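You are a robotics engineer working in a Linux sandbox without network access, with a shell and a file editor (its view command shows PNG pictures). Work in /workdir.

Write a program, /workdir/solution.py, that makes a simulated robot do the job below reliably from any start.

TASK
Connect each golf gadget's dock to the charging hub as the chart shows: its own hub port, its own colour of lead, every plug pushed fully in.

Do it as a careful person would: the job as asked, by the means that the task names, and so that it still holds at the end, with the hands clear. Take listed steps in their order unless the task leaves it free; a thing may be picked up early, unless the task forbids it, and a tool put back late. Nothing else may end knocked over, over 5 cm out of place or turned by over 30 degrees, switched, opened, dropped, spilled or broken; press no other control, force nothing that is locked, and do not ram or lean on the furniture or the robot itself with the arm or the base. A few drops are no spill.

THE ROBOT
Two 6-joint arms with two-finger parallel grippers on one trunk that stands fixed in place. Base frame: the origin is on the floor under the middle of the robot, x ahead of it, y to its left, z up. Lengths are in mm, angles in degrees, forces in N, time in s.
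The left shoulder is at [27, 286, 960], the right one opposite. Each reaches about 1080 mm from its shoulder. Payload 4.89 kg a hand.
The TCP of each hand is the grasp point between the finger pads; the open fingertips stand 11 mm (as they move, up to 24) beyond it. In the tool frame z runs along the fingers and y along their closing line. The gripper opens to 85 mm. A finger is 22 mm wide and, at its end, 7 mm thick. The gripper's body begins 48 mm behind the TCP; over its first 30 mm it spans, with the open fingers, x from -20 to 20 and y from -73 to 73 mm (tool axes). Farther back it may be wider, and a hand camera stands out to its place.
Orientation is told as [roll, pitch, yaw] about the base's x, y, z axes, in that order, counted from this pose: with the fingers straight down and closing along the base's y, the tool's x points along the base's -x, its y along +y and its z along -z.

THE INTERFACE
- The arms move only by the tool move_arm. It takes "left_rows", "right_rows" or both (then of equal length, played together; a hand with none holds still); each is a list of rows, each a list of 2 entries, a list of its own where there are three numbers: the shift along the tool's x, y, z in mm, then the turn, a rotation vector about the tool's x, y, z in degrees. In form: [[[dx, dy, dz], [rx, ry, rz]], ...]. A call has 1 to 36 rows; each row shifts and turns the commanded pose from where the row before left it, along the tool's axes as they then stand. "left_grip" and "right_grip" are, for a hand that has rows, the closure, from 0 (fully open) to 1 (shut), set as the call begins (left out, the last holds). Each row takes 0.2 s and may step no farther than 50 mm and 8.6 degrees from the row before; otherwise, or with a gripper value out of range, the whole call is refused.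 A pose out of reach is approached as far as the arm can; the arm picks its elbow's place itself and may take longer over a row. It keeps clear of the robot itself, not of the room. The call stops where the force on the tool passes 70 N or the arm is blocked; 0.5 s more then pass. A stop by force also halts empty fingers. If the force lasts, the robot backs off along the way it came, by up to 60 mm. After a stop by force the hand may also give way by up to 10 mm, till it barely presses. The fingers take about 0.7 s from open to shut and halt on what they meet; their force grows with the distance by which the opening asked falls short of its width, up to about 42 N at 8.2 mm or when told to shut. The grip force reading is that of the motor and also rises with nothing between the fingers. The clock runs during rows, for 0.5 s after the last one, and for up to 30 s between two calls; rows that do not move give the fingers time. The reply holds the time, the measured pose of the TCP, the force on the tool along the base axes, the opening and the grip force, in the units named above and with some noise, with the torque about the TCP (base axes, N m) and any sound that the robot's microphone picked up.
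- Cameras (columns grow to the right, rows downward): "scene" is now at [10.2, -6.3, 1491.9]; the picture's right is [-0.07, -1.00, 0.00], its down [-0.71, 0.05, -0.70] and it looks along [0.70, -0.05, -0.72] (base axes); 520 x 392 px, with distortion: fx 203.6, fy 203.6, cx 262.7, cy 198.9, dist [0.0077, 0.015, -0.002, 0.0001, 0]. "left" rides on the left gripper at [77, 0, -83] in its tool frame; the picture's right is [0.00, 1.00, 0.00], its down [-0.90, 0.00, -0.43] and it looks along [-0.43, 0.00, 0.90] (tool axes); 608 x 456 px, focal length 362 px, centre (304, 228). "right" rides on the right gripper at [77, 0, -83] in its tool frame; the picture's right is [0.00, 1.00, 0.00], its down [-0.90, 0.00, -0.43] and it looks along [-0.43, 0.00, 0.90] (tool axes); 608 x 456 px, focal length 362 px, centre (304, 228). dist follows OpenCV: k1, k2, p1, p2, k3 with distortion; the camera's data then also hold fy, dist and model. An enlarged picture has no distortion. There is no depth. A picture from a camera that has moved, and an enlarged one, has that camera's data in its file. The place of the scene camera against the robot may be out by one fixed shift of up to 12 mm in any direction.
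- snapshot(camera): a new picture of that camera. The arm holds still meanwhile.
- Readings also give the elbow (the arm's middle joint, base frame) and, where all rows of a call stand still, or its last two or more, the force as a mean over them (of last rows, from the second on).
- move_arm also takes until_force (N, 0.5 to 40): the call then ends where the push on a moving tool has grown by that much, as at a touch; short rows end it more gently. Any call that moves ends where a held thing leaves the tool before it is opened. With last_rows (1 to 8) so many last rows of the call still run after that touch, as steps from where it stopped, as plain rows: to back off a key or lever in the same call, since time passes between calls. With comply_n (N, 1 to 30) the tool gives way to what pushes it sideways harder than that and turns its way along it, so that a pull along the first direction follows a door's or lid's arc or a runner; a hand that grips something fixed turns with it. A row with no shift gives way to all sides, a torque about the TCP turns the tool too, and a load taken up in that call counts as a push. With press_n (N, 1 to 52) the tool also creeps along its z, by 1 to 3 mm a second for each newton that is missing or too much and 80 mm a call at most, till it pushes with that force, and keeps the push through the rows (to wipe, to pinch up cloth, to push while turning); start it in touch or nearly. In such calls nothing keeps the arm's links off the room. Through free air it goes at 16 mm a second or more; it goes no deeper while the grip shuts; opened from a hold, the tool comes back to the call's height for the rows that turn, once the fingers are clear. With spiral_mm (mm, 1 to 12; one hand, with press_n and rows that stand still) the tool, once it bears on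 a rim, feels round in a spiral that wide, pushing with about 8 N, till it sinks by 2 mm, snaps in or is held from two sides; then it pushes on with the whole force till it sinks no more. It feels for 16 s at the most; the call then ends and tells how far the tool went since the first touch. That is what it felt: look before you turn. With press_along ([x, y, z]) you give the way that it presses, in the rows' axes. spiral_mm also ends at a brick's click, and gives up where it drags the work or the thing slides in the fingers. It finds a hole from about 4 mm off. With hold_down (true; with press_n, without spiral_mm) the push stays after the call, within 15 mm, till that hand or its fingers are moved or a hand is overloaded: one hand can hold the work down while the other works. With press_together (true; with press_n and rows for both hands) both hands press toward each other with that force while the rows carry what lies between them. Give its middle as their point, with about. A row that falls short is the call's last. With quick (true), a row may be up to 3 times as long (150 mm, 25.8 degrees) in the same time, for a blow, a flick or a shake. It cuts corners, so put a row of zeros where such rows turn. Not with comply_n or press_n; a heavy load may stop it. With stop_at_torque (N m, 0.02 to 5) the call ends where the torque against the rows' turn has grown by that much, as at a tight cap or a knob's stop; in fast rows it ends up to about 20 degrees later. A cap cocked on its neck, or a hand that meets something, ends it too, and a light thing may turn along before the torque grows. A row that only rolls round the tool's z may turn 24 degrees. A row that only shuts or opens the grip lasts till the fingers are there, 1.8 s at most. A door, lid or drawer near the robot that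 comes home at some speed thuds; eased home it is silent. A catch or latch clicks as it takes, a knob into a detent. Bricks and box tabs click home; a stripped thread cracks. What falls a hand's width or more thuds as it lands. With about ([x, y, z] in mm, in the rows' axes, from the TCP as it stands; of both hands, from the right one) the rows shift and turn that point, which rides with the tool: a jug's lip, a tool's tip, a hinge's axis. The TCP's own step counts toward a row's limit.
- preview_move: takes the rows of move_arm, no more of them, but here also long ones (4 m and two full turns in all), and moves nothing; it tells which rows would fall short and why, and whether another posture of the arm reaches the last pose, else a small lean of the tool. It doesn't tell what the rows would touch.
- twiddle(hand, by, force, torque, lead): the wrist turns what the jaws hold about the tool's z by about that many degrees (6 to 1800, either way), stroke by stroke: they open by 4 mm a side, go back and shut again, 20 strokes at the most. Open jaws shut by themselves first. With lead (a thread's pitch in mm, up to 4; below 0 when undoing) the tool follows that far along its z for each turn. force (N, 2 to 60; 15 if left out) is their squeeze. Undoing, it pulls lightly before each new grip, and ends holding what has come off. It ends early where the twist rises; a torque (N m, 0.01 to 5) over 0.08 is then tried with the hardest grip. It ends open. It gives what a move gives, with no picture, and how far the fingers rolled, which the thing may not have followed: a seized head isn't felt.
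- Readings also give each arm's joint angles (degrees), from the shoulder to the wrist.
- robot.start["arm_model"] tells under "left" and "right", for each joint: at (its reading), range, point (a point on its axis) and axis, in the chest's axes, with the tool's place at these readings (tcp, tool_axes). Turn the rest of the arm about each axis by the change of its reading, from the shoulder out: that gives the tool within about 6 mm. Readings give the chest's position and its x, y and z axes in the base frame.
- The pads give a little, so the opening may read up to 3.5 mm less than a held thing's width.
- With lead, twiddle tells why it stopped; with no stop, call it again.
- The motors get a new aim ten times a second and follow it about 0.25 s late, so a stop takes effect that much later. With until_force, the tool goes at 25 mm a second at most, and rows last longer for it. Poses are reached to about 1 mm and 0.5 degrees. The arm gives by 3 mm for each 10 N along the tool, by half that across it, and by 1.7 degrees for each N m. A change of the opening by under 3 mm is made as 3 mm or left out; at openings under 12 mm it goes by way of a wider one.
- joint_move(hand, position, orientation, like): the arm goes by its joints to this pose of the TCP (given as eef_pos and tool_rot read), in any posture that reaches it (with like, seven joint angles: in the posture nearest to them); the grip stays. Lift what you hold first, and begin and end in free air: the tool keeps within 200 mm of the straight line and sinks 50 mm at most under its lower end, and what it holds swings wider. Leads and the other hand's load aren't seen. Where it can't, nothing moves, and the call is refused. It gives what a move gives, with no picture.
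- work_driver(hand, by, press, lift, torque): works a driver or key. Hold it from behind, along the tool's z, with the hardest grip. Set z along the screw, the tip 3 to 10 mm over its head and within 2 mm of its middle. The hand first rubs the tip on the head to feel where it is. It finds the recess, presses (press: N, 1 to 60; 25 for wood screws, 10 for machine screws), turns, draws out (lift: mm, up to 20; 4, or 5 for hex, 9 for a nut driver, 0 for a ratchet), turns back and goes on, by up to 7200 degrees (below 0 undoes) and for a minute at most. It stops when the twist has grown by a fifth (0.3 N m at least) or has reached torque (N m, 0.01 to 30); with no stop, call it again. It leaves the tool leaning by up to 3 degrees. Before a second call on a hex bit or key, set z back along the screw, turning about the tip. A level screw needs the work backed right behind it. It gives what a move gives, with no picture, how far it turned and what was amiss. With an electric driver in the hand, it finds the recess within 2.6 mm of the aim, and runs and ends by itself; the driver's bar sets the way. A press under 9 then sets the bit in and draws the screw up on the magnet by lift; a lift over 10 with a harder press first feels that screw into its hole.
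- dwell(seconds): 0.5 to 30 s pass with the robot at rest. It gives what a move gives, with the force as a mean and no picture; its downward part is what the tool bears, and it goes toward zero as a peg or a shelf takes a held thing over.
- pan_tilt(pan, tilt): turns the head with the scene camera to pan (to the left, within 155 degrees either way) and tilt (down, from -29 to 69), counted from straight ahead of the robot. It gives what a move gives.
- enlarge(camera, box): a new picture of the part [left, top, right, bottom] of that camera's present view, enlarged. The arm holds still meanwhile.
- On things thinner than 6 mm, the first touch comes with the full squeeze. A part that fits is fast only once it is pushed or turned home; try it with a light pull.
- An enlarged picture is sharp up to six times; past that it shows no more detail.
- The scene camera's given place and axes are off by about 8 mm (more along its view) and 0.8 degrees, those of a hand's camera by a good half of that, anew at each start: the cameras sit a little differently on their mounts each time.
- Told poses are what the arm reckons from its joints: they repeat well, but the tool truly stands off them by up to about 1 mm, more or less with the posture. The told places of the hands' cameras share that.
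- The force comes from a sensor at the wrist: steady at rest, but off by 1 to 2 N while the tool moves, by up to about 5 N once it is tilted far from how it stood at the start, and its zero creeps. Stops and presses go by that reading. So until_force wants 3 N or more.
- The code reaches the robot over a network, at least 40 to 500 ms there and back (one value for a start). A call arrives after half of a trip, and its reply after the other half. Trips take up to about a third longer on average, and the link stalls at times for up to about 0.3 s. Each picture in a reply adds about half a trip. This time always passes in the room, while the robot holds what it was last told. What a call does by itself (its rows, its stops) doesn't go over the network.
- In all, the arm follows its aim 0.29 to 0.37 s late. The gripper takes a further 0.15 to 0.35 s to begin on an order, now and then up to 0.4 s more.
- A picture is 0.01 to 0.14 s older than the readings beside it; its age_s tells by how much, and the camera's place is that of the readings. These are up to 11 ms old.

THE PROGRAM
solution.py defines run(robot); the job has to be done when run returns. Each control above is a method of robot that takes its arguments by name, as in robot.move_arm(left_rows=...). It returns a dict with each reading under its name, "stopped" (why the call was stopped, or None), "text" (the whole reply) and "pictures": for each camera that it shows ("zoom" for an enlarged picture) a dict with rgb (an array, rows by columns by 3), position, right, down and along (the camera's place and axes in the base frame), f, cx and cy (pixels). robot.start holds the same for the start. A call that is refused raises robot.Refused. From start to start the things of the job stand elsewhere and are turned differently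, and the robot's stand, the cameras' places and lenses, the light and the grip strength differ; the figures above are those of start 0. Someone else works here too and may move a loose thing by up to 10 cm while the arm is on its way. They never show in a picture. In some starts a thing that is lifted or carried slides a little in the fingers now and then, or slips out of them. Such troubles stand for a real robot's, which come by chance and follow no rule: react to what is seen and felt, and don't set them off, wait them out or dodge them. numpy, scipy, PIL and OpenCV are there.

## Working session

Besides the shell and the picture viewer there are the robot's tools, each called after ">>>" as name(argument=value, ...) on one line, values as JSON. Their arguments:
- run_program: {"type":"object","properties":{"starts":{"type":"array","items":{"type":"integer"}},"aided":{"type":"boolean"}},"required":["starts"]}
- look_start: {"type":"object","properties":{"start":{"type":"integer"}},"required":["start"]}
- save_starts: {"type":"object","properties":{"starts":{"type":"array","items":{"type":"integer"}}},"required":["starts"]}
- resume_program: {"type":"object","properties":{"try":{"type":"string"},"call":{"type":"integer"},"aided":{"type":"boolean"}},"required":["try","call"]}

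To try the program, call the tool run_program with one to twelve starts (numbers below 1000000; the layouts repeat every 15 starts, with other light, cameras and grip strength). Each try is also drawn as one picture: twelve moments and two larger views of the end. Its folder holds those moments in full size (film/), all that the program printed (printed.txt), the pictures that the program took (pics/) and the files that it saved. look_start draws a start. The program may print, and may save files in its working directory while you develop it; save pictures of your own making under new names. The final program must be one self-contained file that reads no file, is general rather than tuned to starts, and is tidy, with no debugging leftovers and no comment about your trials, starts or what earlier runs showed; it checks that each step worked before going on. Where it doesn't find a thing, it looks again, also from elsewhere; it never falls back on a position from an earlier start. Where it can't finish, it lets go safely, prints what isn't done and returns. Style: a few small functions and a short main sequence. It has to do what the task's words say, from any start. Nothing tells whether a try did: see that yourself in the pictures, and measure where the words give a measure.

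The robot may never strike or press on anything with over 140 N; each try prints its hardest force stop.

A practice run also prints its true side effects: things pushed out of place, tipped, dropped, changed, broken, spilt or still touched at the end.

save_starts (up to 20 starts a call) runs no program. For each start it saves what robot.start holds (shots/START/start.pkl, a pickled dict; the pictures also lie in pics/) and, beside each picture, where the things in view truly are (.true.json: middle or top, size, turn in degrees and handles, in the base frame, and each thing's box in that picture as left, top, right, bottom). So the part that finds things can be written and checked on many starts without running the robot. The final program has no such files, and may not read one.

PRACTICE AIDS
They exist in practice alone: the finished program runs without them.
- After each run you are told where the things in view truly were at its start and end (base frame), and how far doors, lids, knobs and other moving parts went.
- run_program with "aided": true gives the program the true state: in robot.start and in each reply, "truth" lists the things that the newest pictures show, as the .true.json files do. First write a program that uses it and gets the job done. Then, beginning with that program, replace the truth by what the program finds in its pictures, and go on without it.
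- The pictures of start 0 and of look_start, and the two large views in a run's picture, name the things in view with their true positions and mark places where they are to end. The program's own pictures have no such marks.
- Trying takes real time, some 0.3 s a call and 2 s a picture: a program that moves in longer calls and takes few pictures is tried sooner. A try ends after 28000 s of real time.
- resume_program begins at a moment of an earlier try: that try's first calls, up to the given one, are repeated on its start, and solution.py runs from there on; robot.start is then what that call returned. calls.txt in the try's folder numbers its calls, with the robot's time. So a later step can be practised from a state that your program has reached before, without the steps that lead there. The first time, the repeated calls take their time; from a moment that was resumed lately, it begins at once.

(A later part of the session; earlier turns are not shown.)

>>> run_program(starts=[50,51,39,41,42,44,30,38], aided=true)

```text
start 50: the program ran to its end; ended at 1155 s after 379 calls; force stops 0; side effects: dock lead green b is still touched; picture: runs/019_start50/film.png
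truly, at the start (base frame, mm): red lead middle [773.0, 408.0, 743.0]; red plug middle [655.0, 377.0, 746.0], turned -63.0 degrees; red plug middle [674.0, 334.0, 746.0], turned -64.0 degrees; green lead middle [776.0, -226.0, 746.0]; green plug middle [654.0, -198.0, 746.0], turned -84.0 degrees; green plug middle [659.0, -245.0, 746.0], turned -84.0 degrees; blue lead middle [834.0, 430.0, 744.0]; blue plug middle [733.0, 489.0, 746.0], turned -106.0 degrees; blue plug middle [706.0, 444.0, 747.0], turned -105.0 degrees; purple lead middle [852.0, -220.0, 743.0]; purple plug middle [782.0, -120.0, 746.0], turned -100.0 degrees; purple plug middle [774.0, -166.0, 746.0], turned -100.0 degrees; yellow lead middle [766.0, -268.0, 743.0]; yellow plug middle [656.0, -323.0, 746.0], turned -53.0 degrees; yellow plug middle [685.0, -360.0, 746.0], turned -53.0 degrees
truly, at the end (base frame, mm): red lead middle [670.0, 160.0, 764.0]; red plug middle [810.0, 213.0, 816.0], turned -90.0 degrees; green lead middle [797.0, -461.0, 744.0]; green plug middle [664.0, -499.0, 747.0], turned -65.0 degrees; blue lead middle [691.0, 40.0, 768.0]; purple lead middle [715.0, -40.0, 799.0]; purple plug middle [725.0, 86.0, 761.0], turned -90.0 degrees; yellow lead middle [670.0, -104.0, 765.0]
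            ~~~~~~~~~~~~~^^^^^^^^^^^^^^^^^^^^^^^^^^^^^^^^^^^^^^^
  File "solution.py", line 103, in on_plane
    flat = (np.asarray(pixels, float) - self.centre) / self.f
            ~~~~~~~~~~~~~~~~~~~~~~~~~~^~~~~~~~~~~~~
ValueError: operands could not be broadcast together with shapes (0,0) (2,)

start 51: the program ran to its end; ended at 1284 s after 385 calls; force stops 0; side effects: dock lead green b is still touched; picture: runs/019_start51/film.png
truly, at the start (base frame, mm): red lead middle [853.0, 322.0, 743.0]; red plug middle [730.0, 322.0, 746.0], turned -79.0 degrees; red plug middle [739.0, 276.0, 746.0], turned -79.0 degrees; green lead middle [803.0, -228.0, 743.0]; green plug middle [680.0, -243.0, 746.0], turned -64.0 degrees; green plug middle [700.0, -285.0, 746.0], turned -64.0 degrees; blue lead middle [958.0, 456.0, 743.0]; blue plug middle [836.0, 467.0, 746.0], turned -85.0 degrees; blue plug middle [841.0, 420.0, 746.0], turned -85.0 degrees; purple lead middle [834.0, -207.0, 745.0]; purple plug middle [748.0, -115.0, 746.0], turned -106.0 degrees; purple plug middle [735.0, -160.0, 746.0], turned -106.0 degrees; yellow lead middle [796.0, -391.0, 743.0]; yellow plug middle [678.0, -423.0, 746.0], turned -64.0 degrees; yellow plug middle [699.0, -465.0, 746.0], turned -64.0 degrees
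truly, at the end (base frame, mm): red lead middle [670.0, 159.0, 764.0]; red plug middle [810.0, 213.0, 816.0], turned -90.0 degrees; green lead middle [624.0, -348.0, 754.0]; green plug middle [626.0, -234.0, 750.0], turned 165.0 degrees; green plug middle [631.0, -495.0, 747.0], turned -176.0 degrees; blue lead middle [666.0, 31.0, 762.0]; blue plug middle [810.0, 30.0, 816.0], turned 90.0 degrees; purple lead middle [681.0, -22.0, 767.0]; purple plug middle [725.0, 86.0, 761.0], turned -90.0 degrees; purple plug middle [810.0, -56.0, 816.0], turned -156.0 degrees; yellow lead middle [671.0, -107.0, 764.0]; yellow plug middle [725.0, 2.0, 761.0], turned 90.0 degrees; yellow plug middle [810.0, -139.0, 816.0], turned -90.0 degrees
            ~~~~~~~~~~~~~^^^^^^^^^^^^^^^^^^^^^^^^^^^^^^^^^^^^^^^
  File "solution.py", line 103, in on_plane
    flat = (np.asarray(pixels, float) - self.centre) / self.f
            ~~~~~~~~~~~~~~~~~~~~~~~~~~^~~~~~~~~~~~~
ValueError: operands could not be broadcast together with shapes (0,0) (2,)

start 39: the program ran to its end; ended at 601 s after 231 calls; force stops 0; side effects: dock lead green a is still touched; picture: runs/019_start39/film.png
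truly, at the start (base frame, mm): red lead middle [782.0, 280.0, 743.0]; red plug middle [668.0, 246.0, 746.0], turned -70.0 degrees; red plug middle [685.0, 202.0, 746.0], turned -70.0 degrees; green lead middle [761.0, -206.0, 743.0]; green plug middle [649.0, -245.0, 746.0], turned -58.0 degrees; green plug middle [675.0, -285.0, 746.0], turned -58.0 degrees; blue lead middle [879.0, 408.0, 743.0]; blue plug middle [770.0, 464.0, 746.0], turned -106.0 degrees; blue plug middle [756.0, 419.0, 746.0], turned -106.0 degrees; purple lead middle [775.0, -205.0, 745.0]; purple plug middle [660.0, -152.0, 746.0], turned -84.0 degrees; purple plug middle [665.0, -199.0, 747.0], turned -84.0 degrees; yellow lead middle [881.0, -362.0, 743.0]; yellow plug middle [769.0, -411.0, 746.0], turned -55.0 degrees; yellow plug middle [796.0, -450.0, 746.0], turned -55.0 degrees
truly, at the end (base frame, mm): red lead middle [662.0, 147.0, 766.0]; red plug middle [810.0, 213.0, 816.0], turned 90.0 degrees; green lead middle [726.0, -180.0, 773.0]; green plug middle [640.0, -234.0, 747.0], turned -158.0 degrees; green plug middle [653.0, -272.0, 746.0], turned -167.0 degrees; blue lead middle [664.0, 28.0, 764.0]; blue plug middle [725.0, -40.0, 761.0], turned 90.0 degrees; blue plug middle [810.0, 30.0, 816.0], turned 90.0 degrees; purple lead middle [589.0, 5.0, 738.0]; purple plug middle [621.0, -173.0, 746.0], turned 36.0 degrees; purple plug middle [725.0, 86.0, 761.0], turned 90.0 degrees; yellow lead middle [664.0, -92.0, 763.0]; yellow plug middle [810.0, -139.0, 816.0], turned 106.0 degrees; yellow plug middle [725.0, 2.0, 761.0], turned 91.0 degrees
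            ~~~~~~~~~~~~~^^^^^^^^^^^^^^^^^^^^^^^^^^^^^^^^^^^^^^^
  File "solution.py", line 103, in on_plane
    flat = (np.asarray(pixels, float) - self.centre) / self.f
            ~~~~~~~~~~~~~~~~~~~~~~~~~~^~~~~~~~~~~~~
ValueError: operands could not be broadcast together with shapes (0,0) (2,)

start 41: the program ran to its end; ended at 961 s after 306 calls; force stops 0; side effects: dock lead green b is still touched; picture: runs/019_start41/film.png
truly, at the start (base frame, mm): red lead middle [1000.0, 270.0, 743.0]; red plug middle [891.0, 327.0, 746.0], turned -107.0 degrees; red plug middle [878.0, 282.0, 746.0], turned -106.0 degrees; green lead middle [767.0, -305.0, 745.0]; green plug middle [653.0, -260.0, 746.0], turned -69.0 degrees; green plug middle [670.0, -304.0, 746.0], turned -69.0 degrees; blue lead middle [994.0, 392.0, 743.0]; blue plug middle [877.0, 428.0, 746.0], turned -96.0 degrees; blue plug middle [872.0, 381.0, 746.0], turned -96.0 degrees; purple lead middle [958.0, -250.0, 743.0]; purple plug middle [834.0, -208.0, 746.0], turned -103.0 degrees; purple plug middle [845.0, -256.0, 746.0], turned -99.0 degrees; yellow lead middle [946.0, -326.0, 743.0]; yellow plug middle [828.0, -295.0, 746.0], turned -93.0 degrees; yellow plug middle [823.0, -343.0, 746.0], turned -93.0 degrees
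truly, at the end (base frame, mm): red lead middle [663.0, 152.0, 765.0]; red plug middle [810.0, 213.0, 816.0], turned 90.0 degrees; green lead middle [825.0, -427.0, 747.0]; green plug middle [944.0, -529.0, 748.0], turned -176.0 degrees; green plug middle [689.0, -493.0, 747.0], turned 92.0 degrees; blue lead middle [666.0, 31.0, 762.0]; blue plug middle [725.0, -40.0, 761.0], turned 90.0 degrees; purple lead middle [668.0, -19.0, 770.0]; purple plug middle [725.0, 86.0, 761.0], turned -90.0 degrees; yellow lead middle [669.0, -102.0, 764.0]
            ~~~~~~~~~~~~~^^^^^^^^^^^^^^^^^^^^^^^^^^^^^^^^^^^^^^^
  File "solution.py", line 103, in on_plane
    flat = (np.asarray(pixels, float) - self.centre) / self.f
            ~~~~~~~~~~~~~~~~~~~~~~~~~~^~~~~~~~~~~~~
ValueError: operands could not be broadcast together with shapes (0,0) (2,)

start 42: the program ran to its end; ended at 869 s after 321 calls; force stops 0; side effects: dock lead green b is still touched; picture: runs/019_start42/film.png
truly, at the start (base frame, mm): red lead middle [850.0, 308.0, 743.0]; red plug middle [750.0, 262.0, 746.0], turned -74.0 degrees; red plug middle [764.0, 217.0, 746.0], turned -74.0 degrees; green lead middle [778.0, -277.0, 743.0]; green plug middle [665.0, -228.0, 746.0], turned -103.0 degrees; green plug middle [655.0, -274.0, 746.0], turned -103.0 degrees; blue lead middle [805.0, 408.0, 743.0]; blue plug middle [684.0, 426.0, 746.0], turned -88.0 degrees; blue plug middle [686.0, 379.0, 746.0], turned -88.0 degrees; purple lead middle [757.0, -166.0, 743.0]; purple plug middle [641.0, -128.0, 746.0], turned -67.0 degrees; purple plug middle [659.0, -171.0, 746.0], turned -67.0 degrees; yellow lead middle [828.0, -315.0, 743.0]; yellow plug middle [706.0, -312.0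, 747.0], turned -78.0 degrees; yellow plug middle [713.0, -358.0, 746.0], turned -81.0 degrees
truly, at the end (base frame, mm): red lead middle [665.0, 139.0, 767.0]; red plug middle [810.0, 213.0, 816.0], turned 90.0 degrees; green lead middle [742.0, -393.0, 762.0]; green plug middle [771.0, -261.0, 746.0], turned -64.0 degrees; green plug middle [610.0, -416.0, 747.0], turned 118.0 degrees; blue lead middle [666.0, 29.0, 762.0]; purple lead middle [674.0, -24.0, 764.0]; purple plug middle [725.0, 86.0, 761.0], turned 90.0 degrees; yellow lead middle [663.0, -99.0, 766.0]
            ~~~~~~~~~~~~~^^^^^^^^^^^^^^^^^^^^^^^^^^^^^^^^^^^^^^^
  File "solution.py", line 103, in on_plane
    flat = (np.asarray(pixels, float) - self.centre) / self.f
            ~~~~~~~~~~~~~~~~~~~~~~~~~~^~~~~~~~~~~~~
ValueError: operands could not be broadcast together with shapes (0,0) (2,)

start 44: the program ran to its end; ended at 873 s after 323 calls; force stops 0; side effects: dock lead green a is still touched; picture: runs/019_start44/film.png
truly, at the start (base frame, mm): red lead middle [818.0, 347.0, 743.0]; red plug middle [697.0, 381.0, 746.0], turned -85.0 degrees; red plug middle [702.0, 334.0, 746.0], turned -85.0 degrees; green lead middle [760.0, -359.0, 743.0]; green plug middle [650.0, -311.0, 746.0], turned -108.0 degrees; green plug middle [635.0, -356.0, 746.0], turned -108.0 degrees; blue lead middle [891.0, 430.0, 743.0]; blue plug middle [769.0, 431.0, 746.0], turned -80.0 degrees; blue plug middle [777.0, 385.0, 746.0], turned -80.0 degrees; purple lead middle [816.0, -83.0, 764.0]; purple plug middle [764.0, -138.0, 746.0], turned -82.0 degrees; purple plug middle [770.0, -184.0, 746.0], turned -82.0 degrees; yellow lead middle [858.0, -304.0, 743.0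]; yellow plug middle [736.0, -294.0, 746.0], turned -84.0 degrees; yellow plug middle [741.0, -341.0, 746.0], turned -84.0 degrees
truly, at the end (base frame, mm): red lead middle [667.0, 164.0, 764.0]; red plug middle [725.0, 44.0, 761.0], turned 90.0 degrees; red plug middle [810.0, 213.0, 816.0], turned 90.0 degrees; green lead middle [766.0, -396.0, 752.0]; green plug middle [625.0, -451.0, 747.0], turned 112.0 degrees; blue lead middle [671.0, 38.0, 767.0]; purple lead middle [673.0, -30.0, 770.0]; purple plug middle [725.0, 86.0, 761.0], turned 89.0 degrees; yellow lead middle [670.0, -104.0, 764.0]
            ~~~~~~~~~~~~~^^^^^^^^^^^^^^^^^^^^^^^^^^^^^^^^^^^^^^^
  File "solution.py", line 103, in on_plane
    flat = (np.asarray(pixels, float) - self.centre) / self.f
            ~~~~~~~~~~~~~~~~~~~~~~~~~~^~~~~~~~~~~~~
ValueError: operands could not be broadcast together with shapes (0,0) (2,)

start 30: the program ran to its end; ended at 702 s after 275 calls; force stops 0; side effects: dock lead green a is still touched; picture: runs/019_start30/film.png
truly, at the start (base frame, mm): red lead middle [758.0, 269.0, 742.0]; red plug middle [657.0, 326.0, 746.0], turned -108.0 degrees; red plug middle [643.0, 281.0, 746.0], turned -108.0 degrees; green lead middle [854.0, -318.0, 744.0]; green plug middle [737.0, -331.0, 746.0], turned -71.0 degrees; green plug middle [739.0, -369.0, 746.0], turned -70.0 degrees; blue lead middle [862.0, 345.0, 743.0]; blue plug middle [754.0, 404.0, 746.0], turned -108.0 degrees; blue plug middle [740.0, 360.0, 746.0], turned -108.0 degrees; purple lead middle [853.0, -251.0, 743.0]; purple plug middle [735.0, -220.0, 746.0], turned -94.0 degrees; purple plug middle [731.0, -267.0, 746.0], turned -94.0 degrees; yellow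 lead middle [911.0, -439.0, 743.0]; yellow plug middle [789.0, -450.0, 746.0], turned -74.0 degrees; yellow plug middle [802.0, -495.0, 746.0], turned -74.0 degrees
truly, at the end (base frame, mm): red lead middle [678.0, 171.0, 764.0]; red plug middle [810.0, 213.0, 816.0], turned -90.0 degrees; green lead middle [804.0, -443.0, 743.0]; green plug middle [655.0, -522.0, 747.0], turned -59.0 degrees; blue lead middle [669.0, 35.0, 766.0]; purple lead middle [669.0, -19.0, 766.0]; purple plug middle [724.0, 86.0, 761.0], turned 90.0 degrees; yellow lead middle [662.0, -97.0, 765.0]
            ~~~~~~~~~~~~~^^^^^^^^^^^^^^^^^^^^^^^^^^^^^^^^^^^^^^^
  File "solution.py", line 103, in on_plane
    flat = (np.asarray(pixels, float) - self.centre) / self.f
            ~~~~~~~~~~~~~~~~~~~~~~~~~~^~~~~~~~~~~~~
ValueError: operands could not be broadcast together with shapes (0,0) (2,)

start 38: the program ran to its end; ended at 772 s after 274 calls; force stops 0; side effects: dock lead green a is still touched; picture: runs/019_start38/film.png
truly, at the start (base frame, mm): red lead middle [824.0, 293.0, 743.0]; red plug middle [707.0, 303.0, 746.0], turned -95.0 degrees; red plug middle [703.0, 256.0, 746.0], turned -95.0 degrees; green lead middle [782.0, -317.0, 743.0]; green plug middle [659.0, -338.0, 746.0], turned -70.0 degrees; green plug middle [680.0, -381.0, 746.0], turned -71.0 degrees; blue lead middle [766.0, 382.0, 743.0]; blue plug middle [686.0, 475.0, 746.0], turned -128.0 degrees; blue plug middle [657.0, 438.0, 746.0], turned -128.0 degrees; purple lead middle [1015.0, -186.0, 743.0]; purple plug middle [896.0, -218.0, 746.0], turned -64.0 degrees; purple plug middle [917.0, -260.0, 746.0], turned -64.0 degrees; yellow lead middle [870.0, -338.0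, 744.0]; yellow plug middle [747.0, -347.0, 746.0], turned -73.0 degrees; yellow plug middle [762.0, -392.0, 746.0], turned -73.0 degrees
truly, at the end (base frame, mm): red lead middle [662.0, 146.0, 766.0]; red plug middle [810.0, 213.0, 816.0], turned 90.0 degrees; green lead middle [782.0, -318.0, 743.0]; green plug middle [659.0, -338.0, 747.0], turned -71.0 degrees; green plug middle [680.0, -381.0, 746.0], turned -71.0 degrees; blue lead middle [670.0, 38.0, 766.0]; purple lead middle [668.0, -19.0, 766.0]; purple plug middle [725.0, 86.0, 761.0], turned -90.0 degrees; yellow lead middle [662.0, -97.0, 765.0]
            ~~~~~~~~~~~~~^^^^^^^^^^^^^^^^^^^^^^^^^^^^^^^^^^^^^^^
  File "solution.py", line 103, in on_plane
    flat = (np.asarray(pixels, float) - self.centre) / self.f
            ~~~~~~~~~~~~~~~~~~~~~~~~~~^~~~~~~~~~~~~
ValueError: operands could not be broadcast together with shapes (0,0) (2,)
```

```bash
cd /workdir; ls; cat build.sh; wc -l src/*.py dbg.py; cat src/a_base.py src/b_rig.py src/c_arm.py
```

```text
bak
base.py
build.sh
dbg.py
e1.py
e2.py
e3.py
e4.py
e5.py
e6.py
e7.py
e8.py
ed.py
mont.py
notes.py
ov.py
pics
runs
sec.sh
shots
solution.py
src
start0
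summ.py
t_ba.py
t_bad.py
t_c3.py
t_ch.py
t_chart.py
t_chart2.py
t_col.py
t_cross.py
t_cross2.py
t_cross3.py
t_edge.py
t_far.py
t_hov.py
t_hue.py
t_in.py
t_loc.py
t_plan.py
t_plug.py
t_rig.py
t_rig2.py
t_seat.py
t_seat2.py
t_shape.py
t_st.py
t_st2.py
t_suit.py
t_suit2.py
t_top.py
t_touch.py
t_unit.py
tri0.py
v
cd /workdir && cat src/[a-z]_*.py dbg.py > solution.py && python3 -c "import ast;ast.parse(open('solution.py').read())" && wc -l solution.py
  132 src/a_base.py
   89 src/b_rig.py
  125 src/c_arm.py
   89 src/d_chart.py
  167 src/e_plug.py
  152 src/f_hold.py
  350 src/g_job.py
   43 dbg.py
 1147 total
"""Connects each golf gadget's dock to the charging hub as the chart shows. Lengths in mm, angles in degrees."""
from collections import namedtuple
from functools import cached_property
from itertools import combinations, permutations, product

import cv2
import numpy as np
from scipy import ndimage
from scipy.optimize import least_squares
from scipy.spatial import cKDTree
from scipy.spatial.transform import Rotation

UP = np.array([0.0, 0.0, 1.0])
SIDE = {"left": 1, "right": -1}
FINGERS_DOWN = np.diag([-1.0, 1.0, -1.0])

# The hand: its camera and the point between the fingertips that takes a plug's axis, in tool axes.
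CAMERA = np.array([77.0, 0.0, -83.0])
CAMERA_AXIS = np.array([-0.431, 0.0, 0.902])
FINGERTIP = 24.0
CRUISE, GAPE, PINCH = 260.0, 27.0, 16.5
PITCH_BIAS = 1.3
PROBES = ((0, 0), (0, 2.7), (0, -2.7), (2.5, 0), (-2.5, 0), (0, 5.4), (0, -5.4))
STILL = [[[0, 0, 0], [0, 0, 0]]] * 3

# The rig in its own frame: the origin is on the table under the hub's middle port, x points into the sockets.
SOCKETS = np.array([[0, y, 21.3] for y in (84, 42, 0, -42, -84)]
                   + [[84, y, 76] for y in (169.3, 72.2, -13.6, -98.8, -182.3)], float)
PORTS, DOCKS = range(5), range(5, 10)
TABLE_EDGE = {"front": 150.0, "left": 578.0, "right": 665.0}
HUB = np.array([[0, -114, 0], [57, 114, 50]], float)
BLOCKS = np.array([HUB, [[18, -136, 0], [40, 136, 7]], [[80, -224, 0], [168, 224, 52]],
                   [[84, -221, 50], [165, 221, 121]], [[90, -212, 120], [160, 215, 212]],
                   [[255, -380, 0], [450, 380, 450]]], float)

# A lead: its colours as hue ranges, its length, and its plug's barrel, square body and boot.
HUES = {"red": (-22, 16), "yellow": (39, 75), "green": (100, 165), "blue": (180, 234), "purple": (246, 308)}
HANG, SAG = 425.0, 65.0
BARREL, BODY, HALF, BOOT = 9.5, 28.0, 6.5, 13.0


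class NotFound(Exception):
    """Something that the job cannot go on without was not found."""


# ---------------------------------------------------------------- geometry

def unit(v):
    return v / np.linalg.norm(v, axis=-1, keepdims=True)


def wrap(angle):
    return (angle + 180) % 360 - 180


def turn(axis, angle):
    return Rotation.from_euler(axis, angle, degrees=True).as_matrix()


def heading(v):
    return np.degrees(np.arctan2(v[1], v[0]))


class Pose(namedtuple("Pose", "at yaw lean roll", defaults=(0.0, 0.0))):
    """A pose of the TCP. With lean the hand tips back toward its camera; yaw counts whole turns of the wrist."""

    @property
    def axes(self):
        return Rotation.from_euler("ZXY", [self.yaw, self.roll, -self.lean], degrees=True).as_matrix() @ FINGERS_DOWN

    def moved(self, by):
        return self._replace(at=self.at + by)

    def toward(self, other, share):
        return Pose(*(a + (b - a) * share for a, b in zip(self, other)))


def aim(target, distance, yaw, lean):
    """The pose from which the hand's camera has the target in the middle of its picture."""
    pose = Pose(np.zeros(3), yaw, lean)
    return pose.moved(target - pose.axes @ (CAMERA + distance * CAMERA_AXIS))


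class View:
    """A picture with its camera. mount corrects the told camera: a shift and a turn in the camera's own axes.
    white is the colour of the table; if it isn't given, the brightest parts of the picture stand for it."""

    def __init__(self, picture, mount=np.zeros(6), white=None):
        self.picture, self.rgb, self.f = picture, picture["rgb"], picture["f"]
        told = np.column_stack([unit(np.asarray(picture[k], float)) for k in ("right", "down", "along")])
        self.at = picture["position"] + told @ mount[:3]
        self.axes = told @ Rotation.from_rotvec(mount[3:], degrees=True).as_matrix()
        self.centre = np.array([picture["cx"], picture["cy"]]) - 0.5
        pale = self.rgb[::4, ::4].reshape(-1, 3)
        pale = pale[pale.min(axis=1) >= np.percentile(pale.min(axis=1), 88)]
        self.white = np.maximum(np.median(pale, axis=0), 1).astype(np.float32) if white is None else white

    def project(self, points):
        local = (points - self.at) @ self.axes
        return self.f * local[..., :2] / np.maximum(local[..., 2:], 1.0) + self.centre

    def on_plane(self, pixels, point, normal=UP):
        flat = (np.asarray(pixels, float) - self.centre) / self.f
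        rays = flat @ self.axes[:, :2].T + self.axes[:, 2]
        return self.at + rays * ((point - self.at) @ normal / (rays @ normal))[..., None]

    def pixel_size(self, points):
        return (points - self.at) @ self.axes[:, 2] / self.f

    def sample(self, points, image):
        pixels = self.project(points).astype(np.float32)
        return cv2.remap(image, pixels[..., 0], pixels[..., 1], cv2.INTER_LINEAR)

    @cached_property
    def grey(self):
        return self.rgb.astype(np.float32).mean(axis=2)

    @cached_property
    def hsv(self):
        return cv2.split(cv2.cvtColor(cv2.GaussianBlur(self.rgb / self.white, (0, 0), 0.6), cv2.COLOR_RGB2HSV))

    def mask(self, colour, palest=0.3):
        (low, high), (hue, saturation, value) = HUES[colour], self.hsv
        return (((hue - low) % 360 < high - low) & (saturation > palest) & (saturation * value > 0.12)).astype(np.uint8)


def grid(centre, right, down, half_width, half_height, step):
    """Points of a plane, laid out as the pixels of a picture of it."""
    u, v = (np.arange(-round(half / step), round(half / step) + 1) * step for half in (half_width, half_height))
    return centre + u[None, :, None] * right + v[:, None, None] * down


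# ---------------------------------------------------------------- the hub and the docks

class Rig:
    """Where the hub and the row of docks stand; origin[2] is the height of the table."""

    def __init__(self, origin, yaw, offsets=0.0):
        self.origin, self.yaw, self.axes = np.asarray(origin, float), yaw, turn("z", yaw)
        self.inward, self.left = self.axes[:, 0], self.axes[:, 1]
        self.sockets = self.world(SOCKETS + offsets)

    def world(self, points):
        return self.origin + np.asarray(points, float) @ self.axes.T

    def local(self, points):
        return (points - self.origin) @ self.axes

    def on_table(self, points, margin=-15):
        x, y, _ = self.local(points).T
        inside = np.minimum(TABLE_EDGE["left"] - y, TABLE_EDGE["right"] + y) > margin
        return inside & (x > -TABLE_EDGE["front"] - 15) & (x < np.where(abs(y) > 215, 450, 85))

    def resting_places(self, view, pixels):
        """Where a plug's middle is if it shows at these pixels and lies on the hub or else on the table."""
        high, low = (view.on_plane(pixels, self.world([0, 0, z + HALF])) for z in (HUB[1][2], 0))
        flat = self.local(high)[:, :2]
        return np.where(((flat > HUB[0][:2]) & (flat < HUB[1][:2])).all(axis=1, keepdims=True), high, low)


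def ring_scores(view, points, step):
    """How much each point of a grid on an upright face looks like the middle of a socket's white ring."""
    half = round(10 / step)
    radius = np.hypot(*np.mgrid[-half:half + 1, -half:half + 1]) * step
    ring = np.exp(-((radius - 7.3) / 1.4) ** 2).astype(np.float32)
    face = cv2.copyMakeBorder(view.sample(points, view.grey), half, half, half, half, cv2.BORDER_REPLICATE)
    contrast = cv2.matchTemplate(face, (ring - ring.mean()) / np.abs(ring - ring.mean()).sum(), cv2.TM_CCORR)
    return cv2.matchTemplate(face, ring, cv2.TM_CCOEFF_NORMED) * np.clip(contrast / 4, 0, 1)


def spot_rig(view, around):
    """The rig whose sockets best explain the rings in a distant picture, or None."""
    points = grid(around, np.array([0, -1.0, 0]), -UP, 450, 350, 1.0)
    score = np.max([ring_scores(view, points, step) for step in (0.77, 0.88, 1.0, 1.14, 1.3)], axis=0)
    peaks = np.argwhere((score == cv2.dilate(score, np.ones((9, 9)))) & (score > 0.4))
    peaks = peaks[np.argsort(-score[tuple(peaks.T)])[:40]]
    rings = view.project(points[tuple(peaks.T)])
    rays = view.on_plane(rings, view.at - UP) - view.at
    best, most = None, 5.5
    for first, last in ((0, 4), (5, 9), (6, 8)):
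        span = SOCKETS[first] - SOCKETS[last]
        for a, b in np.argwhere(rays[:, None, 1] - rays[None, :, 1] > 0.05):
            yaw = heading(rays[a] - rays[b]) - 90
            if abs(yaw) < 25:
                socket = view.at + rays[a] * np.linalg.norm(span) / np.linalg.norm(rays[a] - rays[b])
                rig = Rig(socket - turn("z", yaw) @ SOCKETS[first], yaw)
                miss = np.linalg.norm(view.project(rig.sockets)[:, None] - rings, axis=2).min(axis=1)
                count = np.exp(-(miss * np.linalg.norm(socket - view.at) / view.f / 5) ** 2).sum()
                if count > most:
                    best, most = rig, count
    return best


def find_rings(view, rig, reach):
    """{socket: pixel} for the rings of a close picture, each row of them sought within reach of its place."""
    step, found = 0.4, {}
    for row in (range(5), range(5, 10)):
        patches = [grid(rig.sockets[i], -rig.left, -UP, reach + 10, reach + 10, step) for i in row]
        scores = [ring_scores(view, patch, step) for patch in patches]
        total = sum(cv2.dilate(np.maximum(s, 0) ** 2, np.ones((9, 9))) for s in scores)
        shift = np.unravel_index(cv2.GaussianBlur(total, (0, 0), 2).argmax(), total.shape)
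        near = np.hypot(*(np.indices(total.shape) - np.reshape(shift, (2, 1, 1)))) * step < 4
        for i, patch, score in zip(row, patches, scores):
            top = (score * near).max()
            weight = np.maximum(score * near - 0.85 * top, 0)
            if top > 0.7:
                found[i] = view.project(np.tensordot(weight, patch, 2) / weight.sum())
    return found


def adjust(rig, sightings):
    """The rig and the camera's mount that best fit one hand's sightings, a list of (picture, rings)."""
    def misfit(x):
        sockets = Rig(x[:3], x[3], x[10:].reshape(10, 3)).sockets
        parts = [View(picture, x[4:10]).project(sockets[list(rings)]) - list(rings.values()) for picture, rings in sightings]
        return np.concatenate([x[4:10] / [5, 5, 10, 0.6, 0.6, 0.6], x[10:] / 0.4] + [p.ravel() for p in parts])

    x = least_squares(misfit, np.r_[rig.origin, rig.yaw, np.zeros(36)], loss="soft_l1", f_scale=2.0).x
    return Rig(x[:3], x[3], x[10:].reshape(10, 3)), x[4:10]


# ---------------------------------------------------------------- the arms

def wrist(hand, pose):
    """(how far the arm is stretched, the angle of its last joint, its first wrist joint's place) at this pose."""
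    axes, base = pose.axes, np.array([60.0, 420.0 * SIDE[hand], 960.0])
    centre = pose.at - 242 * axes[:, 2] - base
    pan = heading(centre) + SIDE[hand] * np.degrees(np.arcsin(min(134 / np.hypot(*centre[:2]), 1)))
    normal = turn("z", pan)[:, 1]
    link = unit(np.cross(axes[:, 2], normal))
    joint = centre - 100 * link
    spin = np.degrees(np.arctan2(np.cross(link, axes[:, 0]) @ axes[:, 2], -link @ axes[:, 0]))
    spin = pose.yaw - pan + wrap(spin - pose.yaw + pan)
    return np.linalg.norm(joint - normal * (joint @ normal)), spin, base + joint


def reachable(hand, pose):
    stretch, spin, _ = wrist(hand, pose)
    return 250 < stretch < 795 and abs(spin) < 172


def hand_balls(opening):
    """Balls (x, y, z, radius) in tool axes that together cover the hand."""
    pad = opening / 2
    half = [(x, pad + 4, z, 4) for x in (-7, 7) for z in (20, 11, 2)]
    half += [(0, pad + 7, -10, 12), (0, pad + 10, -24, 14), (0, pad / 2 + 30, -44, 15), (0, pad / 4 + 46, -64, 14),
             (0, 22, -66, 21)]
    middle = [(0, 0, z, 38) for z in (-112, -145, -180)] + [(0, 0, -242, 64)]
    middle += [(-40, 0, -94, 19), (-40, 0, -112, 19), (84, 0, -99, 22), (55, 0, -112, 12)]
    return np.array(half + [(x, -y, z, r) for x, y, z, r in half] + middle, float)


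class Arm:
    """One arm, with the rig as its own camera and joints place it. Both arms share seated, {socket: colour}."""

    def __init__(self, robot, hand, seated):
        self.robot, self.hand, self.seated, self.reply = robot, hand, seated, robot.start
        self.rig, self.mount, self.view = None, np.zeros(6), None

    def read(self, name):
        return np.array(self.reply[f"{self.hand}_{name}"], float)

    @property
    def pose(self):
        tool = Rotation.from_euler("xyz", self.read("tool_rot"), degrees=True)
        yaw, roll, pitch = tool.as_euler("ZXY", degrees=True)
        joints = self.read("joint angles")
        wound = SIDE[self.hand] * (joints[6] - joints[0])
        return Pose(self.read("eef_pos"), wound + wrap(yaw - wound), -pitch, roll)

    def call(self, rows, opening=None, **options):
        if opening is not None:
            options[f"{self.hand}_grip"] = float(np.clip(1 - opening / 85, 0, 1))
        self.reply = self.robot.move_arm(**{f"{self.hand}_rows": rows}, **options)
        return not self.reply["stopped"] and "out of reach" not in self.reply["text"]

    def move(self, *poses, step=40.0, **options):
        """Goes through the poses in straight lines; False if the move was stopped or fell short."""
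        rows, last = [], self.pose
        for goal in poses:
            start = last
            count = int(max(np.linalg.norm(goal.at - start.at) / step, np.linalg.norm(np.subtract(goal[1:], start[1:])) / 7)) + 1
            for k in range(1, count + 1):
                pose = start.toward(goal, k / count)
                spin = Rotation.from_matrix(last.axes.T @ pose.axes).as_rotvec(degrees=True)
                rows.append([((pose.at - last.at) @ last.axes).tolist(), spin.tolist()])
                last = pose
        return all(self.call(rows[k:k + 36], **options) for k in range(0, len(rows), 36))

    def settle(self, pose):
        """Goes to a pose close by and takes out what the arm is left off by."""
        for _ in range(3):
            if np.linalg.norm(self.pose.at - pose.at) > 0.7:
                self.move(pose, step=10)

    def grip(self, opening):
        self.call(STILL, opening)
        return float(self.read("opening"))

    def look(self):
        self.view = View(self.robot.snapshot(camera=self.hand)["pictures"][self.hand], self.mount)
        return self.view

    def zoom(self, target, width):
        """The camera's enlarged view of a piece this wide about the target."""
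        pose = self.pose
        along, right = pose.axes @ CAMERA_AXIS, pose.axes[:, 1]
        whole = dict(self.view.picture, position=pose.at + pose.axes @ CAMERA, right=right, down=np.cross(along, right), along=along)
        return View(enlarged(self.robot, self.hand, View(whole, self.mount), target, width), self.mount, self.view.white)

    def fly(self, goal, **options):
        """Goes to a pose by way of a height that clears everything on the table."""
        here = self.pose
        if np.linalg.norm(here.at - goal.at) < 6 and np.abs(np.subtract(here[1:], goal[1:])).max() < 2:
            return True
        height = max(self.rig.origin[2] + CRUISE, min(here.at[2], goal.at[2]))
        ends = [end.moved(max(height - end.at[2], 0) * UP) for end in (here, goal)]
        return self.move(*ends, goal, **options)

    def park(self):
        self.fly(Pose(self.rig.world([-80, 370 * SIDE[self.hand], 320]), self.rig.yaw), opening=85)


def enlarged(robot, camera, view, target, width):
    """An enlarged picture of the piece of a camera's view that is this wide about the target."""
    size = np.array(view.rgb.shape[1::-1])
    half = size * min(width / view.pixel_size(target) / size[0], 1) / 2
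    middle = np.clip(view.project(target), half, size - half)
    box = np.r_[middle - half, middle + half].round()
    return robot.enlarge(camera=camera, box=[int(v) for v in box])["pictures"]["zoom"]


def clearance(arm, pose, opening):
    """How far the hand at this pose stays from the hub, the docks, the gadgets, the chart and the seated plugs."""
    balls = hand_balls(opening)
    blocks = np.vstack([BLOCKS, SOCKETS[list(arm.seated), None] + [[-BODY - BOOT - 5, -HALF, -HALF], [0, HALF, HALF]]])
    centres = arm.rig.local(np.vstack([pose.at + balls[:, :3] @ pose.axes.T, wrist(arm.hand, pose)[2]]))
    apart = np.maximum(np.maximum(blocks[:, :1] - centres, centres - blocks[:, 1:]), 0)
    return (np.linalg.norm(apart, axis=2) - np.r_[balls[:, 3], 64]).min()


def possible(arm, pose, opening=2 * HALF, margin=3.0):
    own_side = -130 < SIDE[arm.hand] * arm.rig.local(pose.at)[1] < TABLE_EDGE[arm.hand]
    return own_side and abs(pose.lean) < 44 and reachable(arm.hand, pose) and clearance(arm, pose, opening) > margin
```

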